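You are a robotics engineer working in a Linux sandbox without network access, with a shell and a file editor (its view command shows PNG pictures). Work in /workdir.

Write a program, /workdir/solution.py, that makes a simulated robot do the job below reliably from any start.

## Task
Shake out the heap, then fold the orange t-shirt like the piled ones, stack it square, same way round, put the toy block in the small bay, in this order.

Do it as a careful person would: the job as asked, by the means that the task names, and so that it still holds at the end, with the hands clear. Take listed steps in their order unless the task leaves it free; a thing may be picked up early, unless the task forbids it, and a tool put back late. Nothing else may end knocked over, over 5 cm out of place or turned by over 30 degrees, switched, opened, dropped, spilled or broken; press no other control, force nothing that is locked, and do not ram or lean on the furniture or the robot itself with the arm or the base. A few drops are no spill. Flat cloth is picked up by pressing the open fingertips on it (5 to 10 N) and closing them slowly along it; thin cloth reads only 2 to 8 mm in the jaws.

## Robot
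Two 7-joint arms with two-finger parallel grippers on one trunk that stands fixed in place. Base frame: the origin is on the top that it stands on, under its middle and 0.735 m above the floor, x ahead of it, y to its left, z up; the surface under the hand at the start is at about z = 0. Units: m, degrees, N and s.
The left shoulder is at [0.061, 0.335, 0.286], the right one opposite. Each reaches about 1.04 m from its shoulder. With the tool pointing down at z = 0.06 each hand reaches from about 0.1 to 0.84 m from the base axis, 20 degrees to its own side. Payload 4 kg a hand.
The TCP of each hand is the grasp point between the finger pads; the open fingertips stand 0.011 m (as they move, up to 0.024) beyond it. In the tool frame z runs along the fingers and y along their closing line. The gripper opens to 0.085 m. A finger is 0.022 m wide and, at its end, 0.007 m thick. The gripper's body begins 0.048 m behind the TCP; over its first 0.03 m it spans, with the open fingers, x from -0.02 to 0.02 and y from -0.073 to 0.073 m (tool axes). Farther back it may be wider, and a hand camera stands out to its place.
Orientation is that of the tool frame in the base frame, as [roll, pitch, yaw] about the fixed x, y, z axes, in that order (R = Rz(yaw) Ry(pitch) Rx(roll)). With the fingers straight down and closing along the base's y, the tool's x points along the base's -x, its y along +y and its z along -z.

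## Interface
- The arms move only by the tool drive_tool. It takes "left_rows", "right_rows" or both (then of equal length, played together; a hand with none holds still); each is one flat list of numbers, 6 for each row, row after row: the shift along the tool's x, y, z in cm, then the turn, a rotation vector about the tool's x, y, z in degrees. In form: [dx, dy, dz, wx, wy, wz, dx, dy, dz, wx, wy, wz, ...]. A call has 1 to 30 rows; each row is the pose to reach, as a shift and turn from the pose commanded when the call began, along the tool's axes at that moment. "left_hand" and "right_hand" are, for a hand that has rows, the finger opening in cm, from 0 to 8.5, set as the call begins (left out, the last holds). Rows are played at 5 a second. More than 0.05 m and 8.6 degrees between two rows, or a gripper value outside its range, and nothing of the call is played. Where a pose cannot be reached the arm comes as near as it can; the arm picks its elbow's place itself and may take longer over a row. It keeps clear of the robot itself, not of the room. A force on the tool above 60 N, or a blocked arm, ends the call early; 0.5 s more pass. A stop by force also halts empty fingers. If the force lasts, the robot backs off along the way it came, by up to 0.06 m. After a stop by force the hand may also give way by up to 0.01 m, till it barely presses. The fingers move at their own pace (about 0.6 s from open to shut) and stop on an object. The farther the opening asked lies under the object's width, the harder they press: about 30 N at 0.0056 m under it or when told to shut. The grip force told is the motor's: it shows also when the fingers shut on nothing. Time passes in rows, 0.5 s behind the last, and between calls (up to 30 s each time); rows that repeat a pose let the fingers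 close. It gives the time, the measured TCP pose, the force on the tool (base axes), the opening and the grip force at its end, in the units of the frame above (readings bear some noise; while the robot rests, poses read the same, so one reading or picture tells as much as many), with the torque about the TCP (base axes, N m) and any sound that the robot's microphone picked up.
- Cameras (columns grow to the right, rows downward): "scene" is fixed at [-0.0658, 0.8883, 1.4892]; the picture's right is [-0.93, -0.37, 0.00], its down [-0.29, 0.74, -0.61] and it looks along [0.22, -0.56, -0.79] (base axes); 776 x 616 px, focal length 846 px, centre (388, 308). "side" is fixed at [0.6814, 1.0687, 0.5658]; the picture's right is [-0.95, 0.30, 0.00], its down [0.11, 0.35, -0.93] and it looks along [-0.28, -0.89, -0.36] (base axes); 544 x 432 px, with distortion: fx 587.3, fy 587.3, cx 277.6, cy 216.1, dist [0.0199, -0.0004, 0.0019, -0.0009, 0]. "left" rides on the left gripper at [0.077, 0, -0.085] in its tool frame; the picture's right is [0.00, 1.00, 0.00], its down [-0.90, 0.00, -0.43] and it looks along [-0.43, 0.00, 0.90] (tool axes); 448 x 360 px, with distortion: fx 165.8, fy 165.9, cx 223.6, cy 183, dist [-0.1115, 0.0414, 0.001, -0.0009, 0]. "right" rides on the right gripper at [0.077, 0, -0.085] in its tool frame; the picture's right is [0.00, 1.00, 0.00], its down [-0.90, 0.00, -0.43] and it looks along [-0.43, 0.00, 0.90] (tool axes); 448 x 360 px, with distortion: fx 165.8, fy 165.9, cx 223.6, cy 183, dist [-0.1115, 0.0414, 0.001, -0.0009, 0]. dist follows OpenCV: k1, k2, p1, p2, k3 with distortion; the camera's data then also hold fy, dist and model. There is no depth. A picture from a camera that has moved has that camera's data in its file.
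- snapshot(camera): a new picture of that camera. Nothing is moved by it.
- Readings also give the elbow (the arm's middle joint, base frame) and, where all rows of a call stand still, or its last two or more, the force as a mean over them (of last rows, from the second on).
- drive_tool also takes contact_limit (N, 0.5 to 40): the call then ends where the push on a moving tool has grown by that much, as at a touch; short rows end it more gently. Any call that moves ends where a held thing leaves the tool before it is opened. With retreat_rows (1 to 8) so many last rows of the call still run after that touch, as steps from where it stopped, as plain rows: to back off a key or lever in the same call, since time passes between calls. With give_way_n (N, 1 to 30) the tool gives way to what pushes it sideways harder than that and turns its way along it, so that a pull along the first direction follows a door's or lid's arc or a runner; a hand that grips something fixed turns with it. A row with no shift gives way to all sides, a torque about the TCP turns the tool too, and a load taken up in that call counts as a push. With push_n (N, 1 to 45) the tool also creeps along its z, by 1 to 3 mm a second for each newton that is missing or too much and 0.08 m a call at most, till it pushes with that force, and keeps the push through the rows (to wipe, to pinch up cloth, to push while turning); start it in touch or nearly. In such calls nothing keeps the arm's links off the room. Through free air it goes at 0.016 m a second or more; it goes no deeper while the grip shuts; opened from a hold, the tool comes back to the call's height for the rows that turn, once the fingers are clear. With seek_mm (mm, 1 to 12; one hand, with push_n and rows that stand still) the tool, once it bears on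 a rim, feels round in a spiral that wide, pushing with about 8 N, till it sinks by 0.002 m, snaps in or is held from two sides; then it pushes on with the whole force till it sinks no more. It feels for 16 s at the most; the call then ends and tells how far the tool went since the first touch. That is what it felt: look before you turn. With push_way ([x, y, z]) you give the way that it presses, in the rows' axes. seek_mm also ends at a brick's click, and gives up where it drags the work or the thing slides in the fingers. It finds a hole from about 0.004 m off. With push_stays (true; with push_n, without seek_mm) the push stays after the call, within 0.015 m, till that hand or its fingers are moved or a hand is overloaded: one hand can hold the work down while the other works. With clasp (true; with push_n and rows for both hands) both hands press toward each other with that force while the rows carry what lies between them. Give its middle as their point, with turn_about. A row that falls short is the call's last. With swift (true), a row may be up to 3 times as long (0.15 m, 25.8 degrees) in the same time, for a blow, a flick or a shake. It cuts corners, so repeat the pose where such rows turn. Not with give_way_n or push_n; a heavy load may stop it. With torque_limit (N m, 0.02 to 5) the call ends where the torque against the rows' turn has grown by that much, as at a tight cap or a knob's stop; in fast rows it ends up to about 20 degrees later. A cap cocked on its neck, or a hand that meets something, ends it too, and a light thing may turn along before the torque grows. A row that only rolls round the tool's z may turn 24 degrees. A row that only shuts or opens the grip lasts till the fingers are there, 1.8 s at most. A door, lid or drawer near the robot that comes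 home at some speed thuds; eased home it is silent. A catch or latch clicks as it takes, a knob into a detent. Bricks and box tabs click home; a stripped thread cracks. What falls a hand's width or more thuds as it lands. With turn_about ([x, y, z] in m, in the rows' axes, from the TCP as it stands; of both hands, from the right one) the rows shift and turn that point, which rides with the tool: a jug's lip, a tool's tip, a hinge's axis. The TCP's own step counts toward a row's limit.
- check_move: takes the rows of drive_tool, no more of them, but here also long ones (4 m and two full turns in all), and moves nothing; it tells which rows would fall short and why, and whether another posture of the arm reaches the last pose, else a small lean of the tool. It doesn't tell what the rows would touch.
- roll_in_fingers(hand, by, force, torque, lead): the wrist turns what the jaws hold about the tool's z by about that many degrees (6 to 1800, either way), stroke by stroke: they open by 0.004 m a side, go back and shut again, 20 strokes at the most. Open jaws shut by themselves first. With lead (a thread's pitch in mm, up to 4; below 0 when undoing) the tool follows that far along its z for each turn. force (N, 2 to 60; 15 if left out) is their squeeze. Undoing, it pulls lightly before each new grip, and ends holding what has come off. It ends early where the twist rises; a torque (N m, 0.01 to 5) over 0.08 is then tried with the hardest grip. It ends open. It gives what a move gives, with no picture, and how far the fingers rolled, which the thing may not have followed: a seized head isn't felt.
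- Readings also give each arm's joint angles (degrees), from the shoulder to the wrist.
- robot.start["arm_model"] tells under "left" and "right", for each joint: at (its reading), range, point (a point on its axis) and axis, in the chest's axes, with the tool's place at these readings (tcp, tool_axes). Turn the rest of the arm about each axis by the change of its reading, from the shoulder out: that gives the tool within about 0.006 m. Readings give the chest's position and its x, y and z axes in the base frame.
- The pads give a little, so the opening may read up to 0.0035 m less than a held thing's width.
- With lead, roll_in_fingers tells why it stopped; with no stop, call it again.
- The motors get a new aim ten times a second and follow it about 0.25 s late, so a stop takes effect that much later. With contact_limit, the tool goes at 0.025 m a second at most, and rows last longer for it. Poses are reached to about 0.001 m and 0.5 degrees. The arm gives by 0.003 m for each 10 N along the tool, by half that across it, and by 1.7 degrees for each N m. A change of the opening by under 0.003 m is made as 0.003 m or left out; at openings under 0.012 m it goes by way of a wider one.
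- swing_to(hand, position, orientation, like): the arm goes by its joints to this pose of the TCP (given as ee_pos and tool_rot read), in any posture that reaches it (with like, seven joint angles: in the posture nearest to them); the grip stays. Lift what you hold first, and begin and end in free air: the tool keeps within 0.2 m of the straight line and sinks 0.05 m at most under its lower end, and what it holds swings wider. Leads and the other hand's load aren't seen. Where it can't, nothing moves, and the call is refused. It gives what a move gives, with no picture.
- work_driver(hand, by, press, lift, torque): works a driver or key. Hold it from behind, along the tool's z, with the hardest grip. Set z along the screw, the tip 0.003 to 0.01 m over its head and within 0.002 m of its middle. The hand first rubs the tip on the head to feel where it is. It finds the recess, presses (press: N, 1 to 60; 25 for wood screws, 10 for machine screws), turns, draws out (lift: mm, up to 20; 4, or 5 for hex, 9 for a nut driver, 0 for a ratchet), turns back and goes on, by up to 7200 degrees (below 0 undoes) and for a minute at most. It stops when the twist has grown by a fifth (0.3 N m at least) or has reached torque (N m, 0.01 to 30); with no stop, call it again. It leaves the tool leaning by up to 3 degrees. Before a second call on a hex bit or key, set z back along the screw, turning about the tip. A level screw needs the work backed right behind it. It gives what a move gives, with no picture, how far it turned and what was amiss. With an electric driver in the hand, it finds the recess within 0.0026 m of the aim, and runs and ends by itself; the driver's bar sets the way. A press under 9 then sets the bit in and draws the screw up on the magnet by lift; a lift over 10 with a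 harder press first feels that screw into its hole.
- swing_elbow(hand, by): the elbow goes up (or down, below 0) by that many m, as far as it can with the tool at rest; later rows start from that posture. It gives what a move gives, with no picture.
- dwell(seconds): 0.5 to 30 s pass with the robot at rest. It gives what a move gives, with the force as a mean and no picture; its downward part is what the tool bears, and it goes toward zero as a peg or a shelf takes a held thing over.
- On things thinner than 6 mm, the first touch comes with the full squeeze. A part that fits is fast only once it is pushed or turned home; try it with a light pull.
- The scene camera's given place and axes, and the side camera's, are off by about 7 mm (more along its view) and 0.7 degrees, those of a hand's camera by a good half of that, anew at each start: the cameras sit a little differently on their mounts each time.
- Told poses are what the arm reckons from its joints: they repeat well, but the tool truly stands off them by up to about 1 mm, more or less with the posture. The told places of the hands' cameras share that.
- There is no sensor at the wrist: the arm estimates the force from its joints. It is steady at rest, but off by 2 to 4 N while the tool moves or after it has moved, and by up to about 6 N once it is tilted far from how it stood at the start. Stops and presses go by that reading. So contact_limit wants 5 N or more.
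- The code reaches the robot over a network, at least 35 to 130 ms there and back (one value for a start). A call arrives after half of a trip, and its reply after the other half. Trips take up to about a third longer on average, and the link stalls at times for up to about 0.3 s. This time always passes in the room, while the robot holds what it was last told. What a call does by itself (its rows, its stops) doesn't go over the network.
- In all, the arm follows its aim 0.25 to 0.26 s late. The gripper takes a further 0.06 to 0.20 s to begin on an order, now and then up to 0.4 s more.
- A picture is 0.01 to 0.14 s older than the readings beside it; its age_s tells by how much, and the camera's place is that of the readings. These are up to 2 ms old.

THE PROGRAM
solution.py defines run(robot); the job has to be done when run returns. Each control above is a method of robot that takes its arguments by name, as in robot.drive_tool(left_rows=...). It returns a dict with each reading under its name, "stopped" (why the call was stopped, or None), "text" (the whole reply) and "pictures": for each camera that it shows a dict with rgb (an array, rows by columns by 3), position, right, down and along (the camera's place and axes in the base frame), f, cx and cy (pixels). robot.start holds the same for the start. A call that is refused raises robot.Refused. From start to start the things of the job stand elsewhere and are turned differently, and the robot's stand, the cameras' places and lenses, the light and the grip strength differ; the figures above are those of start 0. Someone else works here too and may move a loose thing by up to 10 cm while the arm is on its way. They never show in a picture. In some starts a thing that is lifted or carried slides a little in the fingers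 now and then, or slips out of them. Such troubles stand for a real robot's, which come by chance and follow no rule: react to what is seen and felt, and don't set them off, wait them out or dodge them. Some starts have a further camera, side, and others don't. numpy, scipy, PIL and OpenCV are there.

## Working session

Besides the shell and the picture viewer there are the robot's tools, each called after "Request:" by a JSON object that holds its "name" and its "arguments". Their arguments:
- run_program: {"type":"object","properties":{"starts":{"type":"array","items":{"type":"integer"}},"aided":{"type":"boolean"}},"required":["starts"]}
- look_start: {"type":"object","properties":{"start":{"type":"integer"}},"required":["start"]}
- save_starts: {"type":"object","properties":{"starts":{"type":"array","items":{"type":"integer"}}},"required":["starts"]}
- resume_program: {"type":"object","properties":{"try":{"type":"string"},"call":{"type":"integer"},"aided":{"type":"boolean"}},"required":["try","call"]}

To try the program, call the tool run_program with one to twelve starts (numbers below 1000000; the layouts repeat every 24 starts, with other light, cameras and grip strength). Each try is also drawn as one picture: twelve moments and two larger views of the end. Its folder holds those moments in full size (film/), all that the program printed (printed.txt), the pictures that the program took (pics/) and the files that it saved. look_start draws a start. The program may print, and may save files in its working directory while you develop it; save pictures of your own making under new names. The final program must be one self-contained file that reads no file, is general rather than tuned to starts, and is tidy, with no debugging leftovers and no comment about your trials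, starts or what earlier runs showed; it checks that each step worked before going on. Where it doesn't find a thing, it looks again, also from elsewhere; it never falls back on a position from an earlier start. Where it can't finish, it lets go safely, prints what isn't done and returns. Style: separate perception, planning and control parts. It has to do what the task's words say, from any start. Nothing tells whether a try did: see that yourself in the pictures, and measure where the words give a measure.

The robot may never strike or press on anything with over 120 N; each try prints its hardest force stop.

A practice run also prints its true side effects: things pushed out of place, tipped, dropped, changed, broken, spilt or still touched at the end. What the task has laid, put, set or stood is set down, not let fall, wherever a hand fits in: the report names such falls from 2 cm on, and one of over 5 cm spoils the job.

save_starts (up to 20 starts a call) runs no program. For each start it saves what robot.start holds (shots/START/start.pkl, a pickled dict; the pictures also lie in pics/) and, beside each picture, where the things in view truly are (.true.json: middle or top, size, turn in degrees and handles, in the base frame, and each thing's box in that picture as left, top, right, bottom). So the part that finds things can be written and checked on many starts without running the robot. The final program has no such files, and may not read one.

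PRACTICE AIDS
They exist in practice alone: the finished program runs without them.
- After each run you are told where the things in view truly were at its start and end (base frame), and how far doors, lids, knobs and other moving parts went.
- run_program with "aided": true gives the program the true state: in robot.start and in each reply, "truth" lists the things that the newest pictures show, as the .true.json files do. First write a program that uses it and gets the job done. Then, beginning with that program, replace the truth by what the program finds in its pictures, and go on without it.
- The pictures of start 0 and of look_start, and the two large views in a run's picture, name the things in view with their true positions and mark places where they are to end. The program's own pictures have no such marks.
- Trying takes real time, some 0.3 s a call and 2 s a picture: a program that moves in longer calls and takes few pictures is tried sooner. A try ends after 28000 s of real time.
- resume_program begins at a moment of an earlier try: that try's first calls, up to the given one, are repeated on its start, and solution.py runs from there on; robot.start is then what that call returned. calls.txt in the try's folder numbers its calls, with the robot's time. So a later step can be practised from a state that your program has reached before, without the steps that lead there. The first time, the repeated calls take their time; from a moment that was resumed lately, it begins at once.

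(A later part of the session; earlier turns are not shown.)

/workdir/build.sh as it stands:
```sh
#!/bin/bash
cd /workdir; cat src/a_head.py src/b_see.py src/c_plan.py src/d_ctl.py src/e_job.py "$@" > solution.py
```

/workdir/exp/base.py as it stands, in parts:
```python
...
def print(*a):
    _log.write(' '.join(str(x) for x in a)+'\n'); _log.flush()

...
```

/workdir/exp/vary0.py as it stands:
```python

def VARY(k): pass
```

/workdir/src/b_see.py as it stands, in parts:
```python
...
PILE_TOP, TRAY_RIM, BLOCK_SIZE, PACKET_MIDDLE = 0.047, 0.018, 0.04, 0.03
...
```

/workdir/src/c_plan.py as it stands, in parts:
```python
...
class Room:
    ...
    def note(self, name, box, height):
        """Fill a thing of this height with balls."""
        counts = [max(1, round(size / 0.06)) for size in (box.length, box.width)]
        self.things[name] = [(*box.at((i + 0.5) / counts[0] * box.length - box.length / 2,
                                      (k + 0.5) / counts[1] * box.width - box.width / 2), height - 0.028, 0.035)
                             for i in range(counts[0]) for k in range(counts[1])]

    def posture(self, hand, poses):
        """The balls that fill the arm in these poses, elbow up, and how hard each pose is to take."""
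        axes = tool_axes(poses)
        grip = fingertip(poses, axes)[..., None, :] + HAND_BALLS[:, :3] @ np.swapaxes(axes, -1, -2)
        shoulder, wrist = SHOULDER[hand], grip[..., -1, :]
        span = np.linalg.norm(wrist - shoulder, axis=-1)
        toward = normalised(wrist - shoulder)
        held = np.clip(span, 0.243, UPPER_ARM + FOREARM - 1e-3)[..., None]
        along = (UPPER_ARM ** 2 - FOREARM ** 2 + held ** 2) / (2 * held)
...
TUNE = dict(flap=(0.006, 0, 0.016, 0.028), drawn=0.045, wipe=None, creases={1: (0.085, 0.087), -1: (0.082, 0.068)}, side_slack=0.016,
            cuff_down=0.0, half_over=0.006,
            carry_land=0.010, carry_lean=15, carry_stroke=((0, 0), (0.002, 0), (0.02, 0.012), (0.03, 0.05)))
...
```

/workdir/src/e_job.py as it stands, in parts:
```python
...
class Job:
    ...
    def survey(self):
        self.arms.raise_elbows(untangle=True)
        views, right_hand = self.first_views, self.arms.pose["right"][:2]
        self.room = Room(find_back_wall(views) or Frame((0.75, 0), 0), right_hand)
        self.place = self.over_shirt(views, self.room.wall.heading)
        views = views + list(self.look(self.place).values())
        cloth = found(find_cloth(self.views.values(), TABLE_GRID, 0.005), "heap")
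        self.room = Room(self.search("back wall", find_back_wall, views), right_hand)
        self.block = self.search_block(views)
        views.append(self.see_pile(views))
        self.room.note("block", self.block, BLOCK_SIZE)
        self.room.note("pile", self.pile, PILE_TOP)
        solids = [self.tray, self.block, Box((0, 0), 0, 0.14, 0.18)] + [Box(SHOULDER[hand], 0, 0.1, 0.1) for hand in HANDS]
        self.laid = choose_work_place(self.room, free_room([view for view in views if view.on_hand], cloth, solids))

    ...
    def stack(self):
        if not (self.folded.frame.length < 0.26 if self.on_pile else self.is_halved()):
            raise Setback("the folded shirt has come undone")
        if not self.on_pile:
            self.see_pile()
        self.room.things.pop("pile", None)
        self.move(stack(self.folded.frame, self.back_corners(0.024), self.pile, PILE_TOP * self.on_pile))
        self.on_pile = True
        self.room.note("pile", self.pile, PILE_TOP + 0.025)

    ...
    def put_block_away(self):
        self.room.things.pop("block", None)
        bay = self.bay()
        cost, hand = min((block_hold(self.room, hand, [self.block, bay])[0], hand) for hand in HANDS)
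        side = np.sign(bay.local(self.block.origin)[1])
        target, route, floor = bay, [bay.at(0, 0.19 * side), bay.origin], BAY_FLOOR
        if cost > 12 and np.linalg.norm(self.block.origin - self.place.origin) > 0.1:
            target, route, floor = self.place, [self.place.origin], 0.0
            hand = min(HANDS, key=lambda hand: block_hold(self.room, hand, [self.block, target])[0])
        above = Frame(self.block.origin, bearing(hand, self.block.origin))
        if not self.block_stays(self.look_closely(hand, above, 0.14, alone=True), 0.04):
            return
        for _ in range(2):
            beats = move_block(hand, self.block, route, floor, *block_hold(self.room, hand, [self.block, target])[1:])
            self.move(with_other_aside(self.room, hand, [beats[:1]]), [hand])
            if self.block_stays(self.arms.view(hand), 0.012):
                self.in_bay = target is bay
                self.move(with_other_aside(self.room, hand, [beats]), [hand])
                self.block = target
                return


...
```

```bash
cd /workdir && cat exp/dbg.py exp/vary17.py exp/vary16.py; ls tools runs | head -150
```

```text
# ================= practice wrapper (not part of the final program)
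import os, re, pickle, time, traceback
_log = open('log.txt', 'w')
def log(*a):
    _log.write(' '.join(str(x) for x in a) + '\n'); _log.flush()
np.set_printoptions(precision=3, suppress=True, linewidth=200)

class Tap:
    def __init__(s, robot):
        s.r = robot; s.start = robot.start; s.Refused = robot.Refused; s.tag = 'x'; s.truth = {}; s.n = 0; s.note(robot.start); s.used = {}
    def note(s, r):
        t = r.get('truth') or []
        for th in (t.get('things', t) if isinstance(t, dict) else t):
            old = s.truth.get(th['name']); s.truth[th['name']] = th
            if old and 'centre' in th and 'orange' not in th['name'] and np.abs(np.subtract(old['centre'], th['centre'])).max() > 0.003: log('  MOVED', th['name'], old['centre'], th['centre'], th.get('yaw'), th.get('tilt'))
            if 'orange' in th['name'] and (not old or old['centre'] != th['centre']): log('  truth', th['centre'], th['own_corners'], th['neck'], th['lies_open'], th['top_z'], th.get('corners'))
    def snapshot(s, camera):
        r = s.r.snapshot(camera=camera); s.n += 1; s.note(r); key = (s.tag, camera); s.used[key] = k = s.used.get(key, -1) + 1
        name = '%s%s_%s' % (s.tag, 'abcdefghijklmnopqrstuvwxyz'[k % 26] if k else '', camera); log('   #%d snap' % s.n, name)
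        pickle.dump(r['pictures'][camera], open(name + '.pkl', 'wb')); return r
    def __getattr__(s, name):
        def call(**k):
            t = time.time()
            try: r = getattr(s.r, name)(**k)
            except s.Refused as e: log('   REFUSED', name, {a: b for a, b in k.items() if 'rows' not in a}, str(e)[:300]); raise
            s.n += 1
            log('   #%d' % s.n, name, len(k.get('left_rows', [])) // 6, {a: (round(b, 3) if isinstance(b, float) else b) for a, b in k.items() if 'rows' not in a}, 't', r.get('time_s'), 'real %.0f' % (time.time() - t), r.get('stopped'))
            if 'left_ee_pos' in r:
                for h in HANDS: log('     ', h[0], r[h + '_ee_pos'], r[h + '_contact_force'], 'w', r[h + '_grip_width'], r[h + '_gripper_force'], np.round(r[h + '_joint angles']).astype(int))
            extra = [l for l in r['text'].split('\n') if l and not l.startswith(('left_', 'right_', 'time_s', 'chest')) and 'joints allow' not in l]
            if extra: log('      !', extra)
            return r
        return call

def F(f): return 'None' if f is None else '%s %.1f' % (f.origin, f.heading) + (' %.3f x %.3f' % (f.length, f.width) if hasattr(f, 'length') else '')

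def explain(room, motion):
    g = globals(); real = g['penalty']; out = []
    names = 'far near j6 j7 az j2 straight flip shelf back side table pole fixed'.split()
    for k, b in enumerate(motion):
        B = {}; row = []
        for h in HANDS:
            got = []; g['penalty'] = lambda x: (got.append(float(np.max(x))), real(x))[1]
            B[h] = room.posture(h, b.ways[h][None])[0][0]; g['penalty'] = real
            row += ['%s.%s %.3f' % (h[0], n, v) for n, v in zip(names, got) if v > 0.008]
        d = np.linalg.norm(B['left'][:, None] - B['right'], axis=2) - RADII[:, None] - RADII
        if d.min() < 0.012: row.append('pair%s %.3f' % (list(map(int, np.unravel_index(d.argmin(), d.shape))), d.min()))
        if row: out.append('%d%s:' % (k, '*' if b.grip == 0 else '') + ' '.join(row))
    if out: log('     ?', ' | '.join(out))

_plan_motion, _run, TAP = plan_motion, run, None
def plan_motion(room, choices, start):
    worst, motion = _plan_motion(room, choices, start); log(TAP.tag, 'strain %.1f' % worst); explain(room, motion)
    for h in HANDS: log('    ', h[0], ' '.join('%d:%d,%d' % (b.ways[h][3], *np.rint(b.ways[h][4:])) + ('*' if b.grip == 0 else '') for b in motion))
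    return worst, motion

TAGS = dict(survey='sv', spread='spread', is_spread='s1', fold_side='side', is_narrow='s3', fold_in_half='half', is_halved='s4',
            stack='stack', is_stacked='s5', put_block_away='block', is_tidy='s6')
def traced(name):
    inner = getattr(Job, name)
    def outer(job, *a):
        outer_tag = TAP.tag; TAP.tag = TAGS[name]; t0 = time.process_time()
        try: r = inner(job, *a)
        except Setback as e: log('SETBACK', name, e); raise
        T = TAP.truth; note = ''
        if name == 'survey':
            note = ['cal', *(1000 * job.arms.offsets[h] for h in HANDS), 'wall', F(job.room.wall), 'side %.3f' % (job.room.wall.at(0, job.room.side_wall)[1]), 'block', F(job.block), 'pile', F(job.pile), 'tray', F(job.tray), 'laid', F(job.laid)]
        if name == 'is_spread' and job.shirt: s = job.shirt; note = [F(s.frame), 'w %.3f len %.3f' % (s.width, s.length), 'twist %.0f' % wrap(s.frame.heading - job.sleeves.frame.heading), job.sleeves.apart, job.sleeves.shoulders_out, s.frame.local(list(job.sleeves.tips.values())).ravel()] + (['sh', np.ravel(list(s.shoulders().values())), 'neck %.3f' % s.neck()] if job.lies_open() else [])
        if name == 'is_narrow': note = [job.shirt.cuff(1), job.shirt.cuff(-1), 'neck %.3f' % job.shirt.neck(), 'hem %.3f %.3f' % (job.shirt.side(1, -.025), job.shirt.side(-1, -.025))]
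        if name in ('is_halved', 'is_stacked') and job.folded and (name == 'is_halved' or job.on_pile):
            loc = job.folded.local; b = job.folded.frame; note = [F(b), 'all', np.ptp(loc, axis=0), 'widths', np.array([np.ptp(loc[abs(loc[:, 0] - a * b.length) < 0.005, 1]) if (abs(loc[:, 0] - a * b.length) < 0.005).any() else 0 for a in np.linspace(-0.42, 0.42, 6)])]
            if name == 'is_stacked': note += ['off', job.pile.local(b.origin), '%.1f' % wrap(b.heading - job.pile.heading)]
        if name == 'put_block_away': note = [F(job.block), job.in_bay]
        if name in ('survey', 'stack') and 'folded teal t-shirt' in T:
            t = T['folded teal t-shirt']; P = Frame(t['centre'], t['yaw'] + 90); note = list(note) + ['pile true', F(P), 'pile err', P.local(job.pile.origin), '%.1f' % wrap(job.pile.heading - P.heading), 'bay err', job.bay().origin - T['small bay']['top'][:2]]
        log('=', name, r, *note, 'cpu %.1f' % (time.process_time() - t0)); TAP.tag = outer_tag; return r
    setattr(Job, name, outer)
for _name in TAGS: traced(_name)

def named(name, tag):
    inner = globals()[name]
    def outer(*a):
        if TAP.tag == 'spread': TAP.tag = tag
        return inner(*a)
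    globals()[name] = outer
for _n, _t in (('shake_out', 'heap'), ('open_collar', 'flap'), ('close_collar', 'close'), ('shake_again', 'again'), ('smooth', 'draw')): named(_n, _t)

_drive = Arms.drive
def drive(arms, paths, **o):
    n = _drive(arms, paths, **o); log('      off', *(np.round(1000 * (arms.measured(h)[0] - arms.aim[h][0]), 1) for h in HANDS), *(['BALK', n, len(paths)] if n < len(paths) else [])); return n
Arms.drive = drive

_stays = Job.block_stays
def stays(job, view, leeway):
    before = job.block; r = _stays(job, view, leeway); t = TAP.truth.get('toy block', {})
    log('= stays', r, F(before), '->', F(job.block), 'true', t.get('centre'), t.get('yaw')); return r
Job.block_stays = stays

def run(robot):
    global TAP
    m = re.search(r'start(\d+)', os.getcwd()); number = int(m.group(1)) if m else 0
    TAP = Tap(robot); VARY(number // 24 % 12); log('tune', TUNE)
    try: _run(TAP)
    except Exception: log('CRASH', traceback.format_exc()); print('crash')

def VARY(k):
    TUNE['flap'] = ((0.006, 0, 0.018, 0.03), (0.006, 0, 0.014, 0.026), (0.006, -6, 0.016, 0.03))[k % 3]
    TUNE['creases'] = ({1: (0.085, 0.087), -1: (0.082, 0.068)}, {1: (0.087, 0.087), -1: (0.086, 0.072)})[k // 6]

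FLAPS = [(0.005, 6, 0.006, 0.04, 0), (0.006, 0, 0.018, 0.03, 0), (0.005, 12, 0.004, 0.04, 0), (0.005, 0, 0.014, 0.035, 1),
         (0.006, 6, 0.011, 0.026, 0), (0.003, 0, 0.022, 0.03, 0)]
def VARY(k):
    global K; K = k
def _run(robot):
    job = Job(robot)
    if job.persist(job.is_surveyed, job.survey, 3): return
    flaps = 0
    for step in range(11):
        try:
            TUNE['flap'] = FLAPS[(K + flaps) % 6]
            if job.is_spread():
                if flaps >= 3: break
                job.place = Frame(job.laid.at(-0.19), job.laid.heading); TAP.tag = 'close'
                job.move(close_collar(job.sleeves)); job.is_spread()
                TAP.tag = 'again'; job.move([shake_again(job.sleeves, job.laid)])
            else:
                if job.sleeves.apart and not job.sleeves.shoulders_out and job.shirt and job.shirt.is_even(job.sleeves, 0.24) and find_seams(job.views, job.shirt.top):
                    flaps += 1; log('FLAP', FLAPS.index(TUNE['flap']))
                job.spread()
        except job.troubles as e:
            log('SETBACK', e); job.views = None; job.arms.let_go()
runs:
003_start0
004_start17
004_start20
005_start17
005_start20
006_start116
006_start140
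006_start164
006_start188
006_start20
006_start44
006_start68
006_start92
007_start20
007_start236
007_start260
007_start284
007_start44
007_start68
008_start20
008_start236
008_start260
008_start284
008_start44
008_start68
009_start133
009_start15
009_start156
009_start185
009_start202
009_start235
009_start24
009_start245
009_start284
009_start49
009_start80
009_start99
010_start288
010_start313
010_start338
010_start367
010_start393
010_start431
010_start449
010_start466
010_start485
010_start516
010_start548
010_start573
014_start1009
014_start1045
014_start1077
014_start1097
014_start1106
014_start1142
014_start871
014_start911
014_start922
014_start952
014_start983
014_start991
015_start1045
016_start1159
016_start1199
016_start1200
016_start1227
016_start1253
016_start1281
016_start1307
016_start1332
016_start1358
016_start1384
016_start1410
016_start1437
017_start1447
017_start1465
017_start1490
017_start1516
017_start1542
017_start1568
017_start1607
017_start1618
017_start1645
017_start1671
017_start1697
017_start1724
018_start1747
018_start1774
018_start1783
018_start1823
018_start1832
018_start1854
018_start1882
018_start1900
018_start1935
018_start1957
018_start1968
018_start1995

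tools:
cal.py
cal2.py
cyc.py
fin.py
first.py
flap.py
flap2.py
flare.py
geo.py
grips.py
kin.py
mock.py
mock2.py
mont.py
neck.py
neckrow.py
place.py
rooms.py
s.py
seq.py
sides.py
st.py
stages.py
swivel.py
v.py
```

```bash
cd /workdir && ./build.sh exp/dbg.py exp/vary0.py && (for k in 0 7 10 23; do (timeout 500 python -m tools.mock2 $k > /tmp/m$k.txt 2>&1 &) ; done; sleep 60; tail -n 30 /tmp/m0.txt /tmp/m7.txt /tmp/m10.txt /tmp/m23.txt | cut -c1-260); nproc; cat tools/fin.py
```

```text
==> /tmp/m0.txt <==
The shirt is folded and stacked, and the block is in the small bay.
0 ['laid [0.59  0.163] 36.0 pile true [ 0.415 -0.418] 8.0 ']  [] t=179 35s

==> /tmp/m7.txt <==
The shirt is folded and stacked, and the block is in the small bay.
7 ['laid [0.516 0.216] 42.0 pile true [ 0.563 -0.292] 50.0 '] heap:17.5 side:1.7 stack:1.8 s5:1.6 block:2.3 block:10.4 [] t=201 36s

==> /tmp/m10.txt <==
The shirt is folded and stacked, and the block is in the small bay.
10 ['laid [0.563 0.41 ] 54.0 pile true [ 0.38  -0.205] 3.0 '] heap:1.9 stack:3.4 [] t=181 33s

==> /tmp/m23.txt <==
The shirt is folded and stacked, and the block is in the small bay.
23 ['laid [0.576 0.436] 42.0 pile true [ 0.342 -0.122] -7.0 '] heap:7.6 half:16.5 stack:18.7 [] t=178 35s
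2
"""python -m tools.fin RUN [cols]: the end state on the pile: measures and a montage"""
from tools.s import *
from tools.stages import fused
import re,ast
S=mod()
def info(d):
    txt=open(d+'/log.txt').read(); L=txt.split('\n')
    T=[l for l in L if l.startswith('  truth')]
    P=re.findall(r'pile true \[(.*?)\] (\S+)',txt); P=S.Frame(np.array(P[-1][0].split(),float),float(P[-1][1])) if P else None
    t=None
    if T:
        m=re.match(r'  truth (\[.*?\]) (\[\[.*?\]\]) (\[.*?\]) (\S+) (\S+) (.*)',T[-1]); t=[np.array(ast.literal_eval(x)) for x in m.groups()]
    return txt,P,t
if __name__=='__main__':
  ims=[];lab=[]
  for d in dirs(int(sys.argv[1])):
    n=d.split('start')[-1]; txt,P,t=info(d); m=re.findall(r'= is_stacked (\w+) \[(.*?)\] (\S+) (\S+) x (\S+) all (\[.*?\]) widths (\[.*?\]) off (\[.*?\]) (\S+)',txt)
    if not m: print(n,'-'); continue
    m=m[-1]; row='%s %s %sx%s all %s w %s off %s %s'%(n,m[0][0],m[3][2:],m[4][2:],*[np.rint(1000*np.array(x[1:-1].split(),float)).astype(int) for x in m[5:8]],m[8])
    B=S.Frame(np.array(m[1].split(),float),float(m[2])); F=P or B
    if t: c=F.local(t[5])*1000; row+=' | box %s neck %s top %d open %.2f'%(' '.join('%d,%d'%tuple(q) for q in c),np.rint(F.local(t[2])*1000).astype(int),t[4]*1000,t[3])
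    print(row)
    f=sorted(glob.glob(d+'/s5*_right.pkl'))[0 if len(sys.argv)>3 else -1]; res=0.0009
    for f in sorted(glob.glob(d+'/s5*_right.pkl')): name=os.path.basename(f).split('_')[0]
    o=fused(d,name,(0.29,0.26),res,0.06,F.heading,F.origin); H,W=o.shape[:2]
    for l,w,c in ((.217,.178,(0,255,255)),):
        q=F.local(S.Box(F.origin,F.heading,l,w).corners()); cv2.polylines(o,[np.c_[W/2-q[:,1]/res,H/2-q[:,0]/res].astype(np.int32)],True,c,1,cv2.LINE_AA)
    if t:
        for q,col in [(t[2],(0,255,0))]+[(q,(255,0,0)) for q in t[5]]:
            a,b=F.local(q); cv2.circle(o,(int(W/2-b/res),int(H/2-a/res)),4,col,1,cv2.LINE_AA)
    ims.append(o); lab.append(n)
  cv2.imwrite('out/a.png',mont(ims,int(sys.argv[2]) if len(sys.argv)>2 else 4,1.0,lab))
```

```bash
cd /workdir && python -m tools.fin 017 2>&1 | cut -c1-300; cat tools/place.py tools/rooms.py
```

```text
1447 T 231x190 all [242 209] w [163 172 181 204 205 200] off [3 0] -2.7 | box 101,91 -108,85 -110,-64 103,-112 neck [116   5] top 81 open 0.29
1465 T 208x180 all [222 195] w [165 167 178 187 189 193] off [0 6] 0.8 | box 87,95 -95,88 -102,-73 95,-87 neck [92  8] top 92 open 0.25
1490 T 207x185 all [224 195] w [166 174 181 189 188 192] off [8 3] 1.5 | box 97,90 -98,87 -95,-74 111,-92 neck [102  12] top 87 open 0.27
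1516 T 214x178 all [233 197] w [167 167 175 184 186 188] off [-1  5] 0.5 | box 95,88 -105,88 -102,-79 104,-93 neck [105 -22] top 85 open 0.27
1542 T 209x182 all [221 194] w [176 176 180 184 186 192] off [-1  3] -1.3 | box -92,90 -103,-82 93,-95 96,88 neck [99 -1] top 83 open 0.26
1568 T 205x195 all [224 215] w [175 176 189 207 212 212] off [ 3 -2] -0.3 | box 84,97 -102,86 -96,-85 99,-111 neck [100 -11] top 81 open 0.28
1607 -
1618 T 210x192 all [220 209] w [171 177 200 206 197 179] off [1 0] -0.2 | box 71,92 -95,87 -101,-72 97,-113 neck [103 -33] top 85 open 0.28
1645 T 197x176 all [221 194] w [164 168 170 179 188 193] off [ 3 -2] 1.2 | box -104,76 -91,-85 89,-95 86,81 neck [84  3] top 93 open 0.24
1671 T 221x188 all [230 208] w [164 166 182 200 206 196] off [0 2] -2.4 | box 81,93 -101,87 -101,-74 109,-97 neck [113 -22] top 90 open 0.28
1697 T 212x179 all [228 196] w [162 166 174 186 192 196] off [0 5] 1.4 | box 84,96 -106,86 -103,-75 99,-92 neck [99 11] top 84 open 0.26
1724 T 208x185 all [220 208] w [165 167 182 193 206 207] off [7 0] -1.7 | box 98,91 -93,88 -101,-76 94,-104 neck [101   2] top 80 open 0.27
"""python -m tools.place [layouts]: the chosen work place in the rooms really seen, with and without the block"""
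from tools.s import *
import pickle
S=mod(('a_head','b_see','c_plan')); R=pickle.load(open('/workdir/out/rooms.pkl','rb'))
def setup(k,block=True):
    r=R[k]; room=S.Room(S.Frame(*r['wall']),r['right']); pile,tray,blk=(S.Box(*r[n]) for n in ('pile','tray','block'))
    room.widen(pile.origin,0.16); room.widen(tray.corners(),0.045); room.note('pile',pile,S.PILE_TOP)
    if block: room.note('block',blk,S.BLOCK_SIZE)
    taken=r['bare']==0
    for b in [tray,S.Box((0,0),0,0.14,0.18)]+[S.Box(S.SHOULDER[h],0,0.1,0.1) for h in S.HANDS]+[blk]*block: taken=taken|b.contains(S.TABLE_GRID.points)
    return room,cv2.distanceTransform((~taken).astype(np.uint8),cv2.DIST_L2,5)*S.TABLE_GRID.cell,pile,blk
if __name__=='__main__':
  ims=[];lab=[]; G=S.choose_work_place.__globals__; real=G['key_cost']
  for k in (map(int,sys.argv[1:]) if sys.argv[1:] else sorted(R)):
    row=[k]
    for block in (True,False):
        room,cl,pile,blk=setup(k,block); got=[]
        G['key_cost']=lambda room,ch:(got.append((real(room,ch),ch[0][0].ways['left'].place)),got[-1][0])[1]
        t=time.time(); laid=S.choose_work_place(room,cl); n=7
        first=S.hang_and_lay(laid)[0].ways['left'].place; i=next(i for i in range(0,len(got),n) if np.allclose(got[i][1],first))
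        body=np.array([(a,b) for a in np.arange(-.46,.01,.02) for b in np.arange(-.25,.26,.02) if abs(b)<(.16 if a>-.22 or a<-.4 else .25)])
        row+=['|',laid.origin.round(2),round(laid.heading),np.rint([g[0] for g in got[i:i+n]]).astype(int),'clear %d'%(1000*cl[S.TABLE_GRID.index(laid.origin+body@laid.axes)].min())]
        if block: im=cv2.cvtColor(np.clip(cl*4000,0,200).astype(np.uint8),cv2.COLOR_GRAY2BGR)
        P=laid.origin+np.array([(0,.157),(-.29,.157),(-.35,.24),(-.466,.055),(-.466,-.055),(-.35,-.24),(-.29,-.157),(0,-.157)])@laid.axes
        cv2.polylines(im,[np.c_[S.TABLE_GRID.index(P)[::-1]].astype(np.int32)],True,(0,0,255) if block else (0,200,0),1)
    print(*row,'%.0fs'%(time.time()-t),flush=True); ims.append(np.ascontiguousarray(im[::-1,::-1][20:,40:420])); lab.append(str(k))
  cv2.imwrite('out/a.png',mont(ims,5,1.0,lab))
"""python -m tools.rooms: cache of what the survey really saw, for each layout"""
from tools.s import *
import re,pickle
def nums(s): return np.array(s.split(),float)
def build():
    S=mod(); out={}
    for d in sorted(glob.glob('/workdir/runs/01[0-9]_start*'))+sorted(glob.glob('/workdir/runs/0[2-9]*_start*')):
        n=int(d.split('start')[-1])
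        if not os.path.exists(d+'/log.txt'): continue
        L=[l for l in open(d+'/log.txt') if l.startswith('= survey')]
        if not L or not os.path.exists(d+'/sv_left.pkl'): continue
        l=L[-1]; g=lambda k:re.search(k+r' \[(.*?)\] (\S+)(?: (\S+) x (\S+))?',l)
        rec={k:(nums(m[1]),float(m[2]),*([float(m[3]),float(m[4])] if m[3] else [])) for k in ('wall','block','pile','tray','laid') for m in [g(k)]}
        rec['dir']=d; rec['cal']=[nums(x)/1000 for x in re.search(r'cal \[(.*?)\] \[(.*?)\]',l).groups()] if ' cal ' in l else [np.zeros(3)]*2
        out[n%24]=rec
    for k,rec in out.items():
        d=rec['dir']; cal=dict(zip(('left','right'),rec['cal']))
        sv=[(os.path.basename(f),S.View(pk(f),0.02,cal[f[:-4].split('_')[-1]])) for f in sorted(glob.glob(d+'/sv*_left.pkl')+glob.glob(d+'/sv*_right.pkl'))]
        st=start(k); first=[S.View(st['pictures'][h],0.085) for h in ('left','right')]
        cloth=S.find_cloth([v for n,v in sv if n.startswith('sv_')],S.TABLE_GRID,0.005)
        rec['cloth']=cloth; rec['bare']=S.free_room(first+[v for n,v in sv],cloth|S.Box(*rec['block']).contains(S.TABLE_GRID.points),[]).astype(np.float16)
        rec['right']=np.array(st['right_ee_pos'][:2]); T=truth(k); rec['true_block']=T.get('toy block',{}).get('centre')
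        print(k,d,[n for n,v in sv],rec['block'],rec['true_block'])
    pickle.dump(out,open('/workdir/out/rooms.pkl','wb'))
if __name__=='__main__': build()
```

View /workdir/out/a.png

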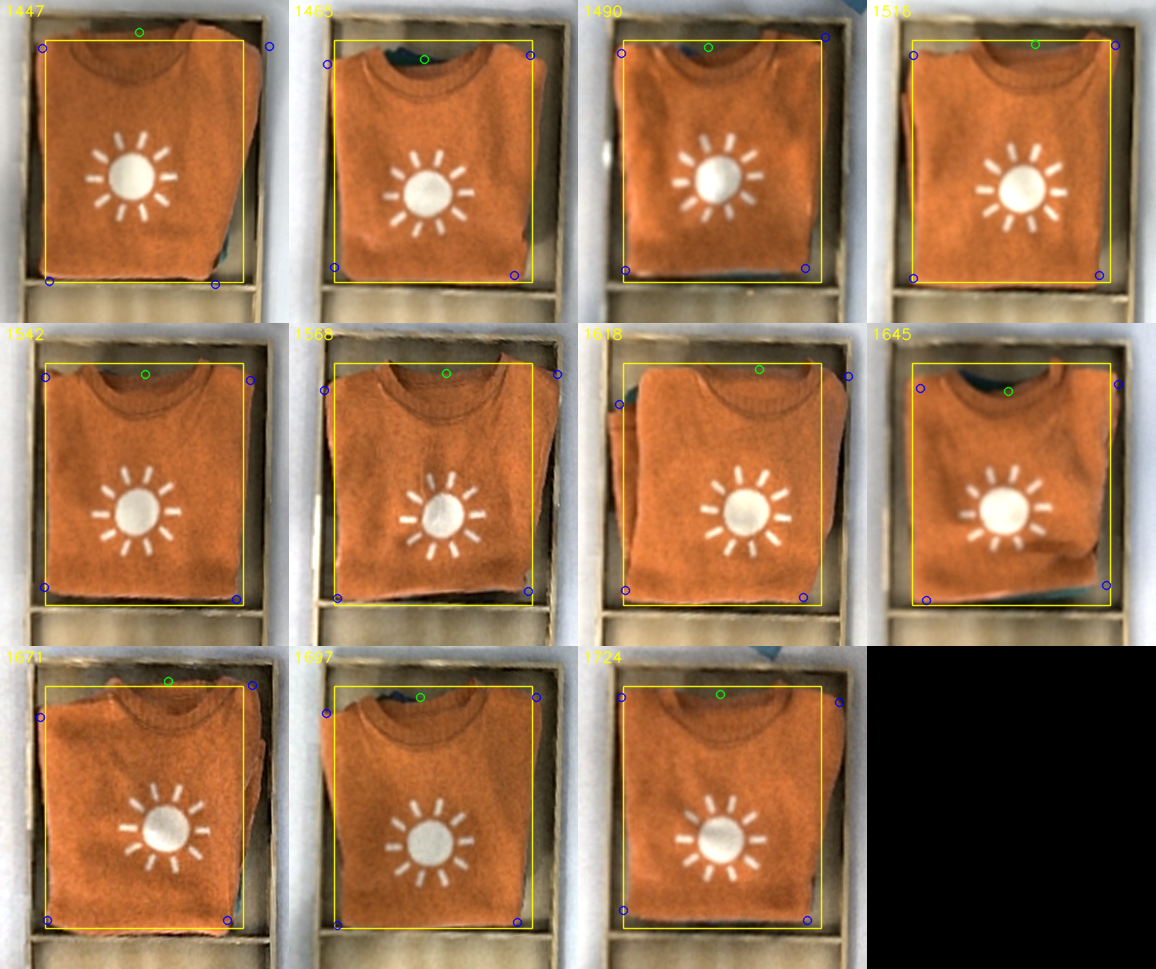

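```bash
cd /workdir && cat /tmp/edit.py && cat > /tmp/e5.py <<'EOF'
import re
p='/workdir/src/e_job.py'; s=open(p).read()
s=s.replace('''        self.room.note("pile", self.pile, PILE_TOP)
        solids''','''        self.room.note("tray", self.tray, TRAY_RIM)
        self.room.note("pile", self.pile, PILE_TOP)
        solids''')
s=s.replace('''        self.room.things.pop("block", None)
''','''        self.room.forget("block", "tray")
''').replace('self.room.things.pop("pile", None)','self.room.forget("pile")')
open(p,'w').write(s)
p='/workdir/src/c_plan.py'; s=open(p).read()
s=s.replace('''    def posture(self, hand, poses):''','''    def forget(self, *names):
        self.things = {name: balls for name, balls in self.things.items() if name not in names}

    def posture(self, hand, poses):''')
open(p,'w').write(s)
EOF
python /tmp/e5.py && cat > exp/vary19.py <<'EOF'

def VARY(k):
    TUNE['wipe'] = (None, (0.002, 0.05, 0.04), (-0.001, 0.05, 0.04))[k % 3]
    if k % 3: TUNE['drawn'] = 0.025
    TUNE['creases'], TUNE['cuff_down'] = (({1: (0.088, 0.082), -1: (0.086, 0.062)}, 0.0), ({1: (0.088, 0.082), -1: (0.086, 0.062)}, 0.035))[k // 6]
EOF
./build.sh exp/dbg.py exp/vary19.py && (for k in 7 34; do (timeout 500 python -m tools.mock2 $k > /tmp/m$k.txt 2>&1 &) ; done; sleep 30; tail -n 30 /tmp/m7.txt /tmp/m34.txt | cut -c1-260); python - <<'EOF'
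L=[7,23,10,8,19,22,0,3,5,12,14,17]
print([2016+24*k+l for k,l in enumerate(L)])
EOF
```

```text
import re
def sub(path, old, new, count=1):
    s=open(path).read(); assert s.count(old)>=1, (path, old[:60]); assert count!=1 or s.count(old)==1, ('many', old[:60]); open(path,'w').write(s.replace(old,new))
def between(path, start, end, new):
    s=open(path).read(); i=s.index(start); j=s.index(end,i) if end else len(s); open(path,'w').write(s[:i]+new+s[j:])
==> /tmp/m7.txt <==
The shirt is folded and stacked, and the block is in the small bay.
7 ['laid [0.516 0.216] 42.0 pile true [ 0.563 -0.292] 50.0 '] heap:17.5 stack:1.6 s5:1.6 block:2.3 block:10.4 [] t=201 20s

==> /tmp/m34.txt <==
The shirt is folded and stacked, and the block is in the small bay.
34 ['laid [0.563 0.41 ] 54.0 pile true [ 0.38  -0.205] 3.0 '] heap:1.9 stack:3.4 [] t=198 18s
[2023, 2063, 2074, 2096, 2131, 2158, 2160, 2187, 2213, 2244, 2270, 2297]
```

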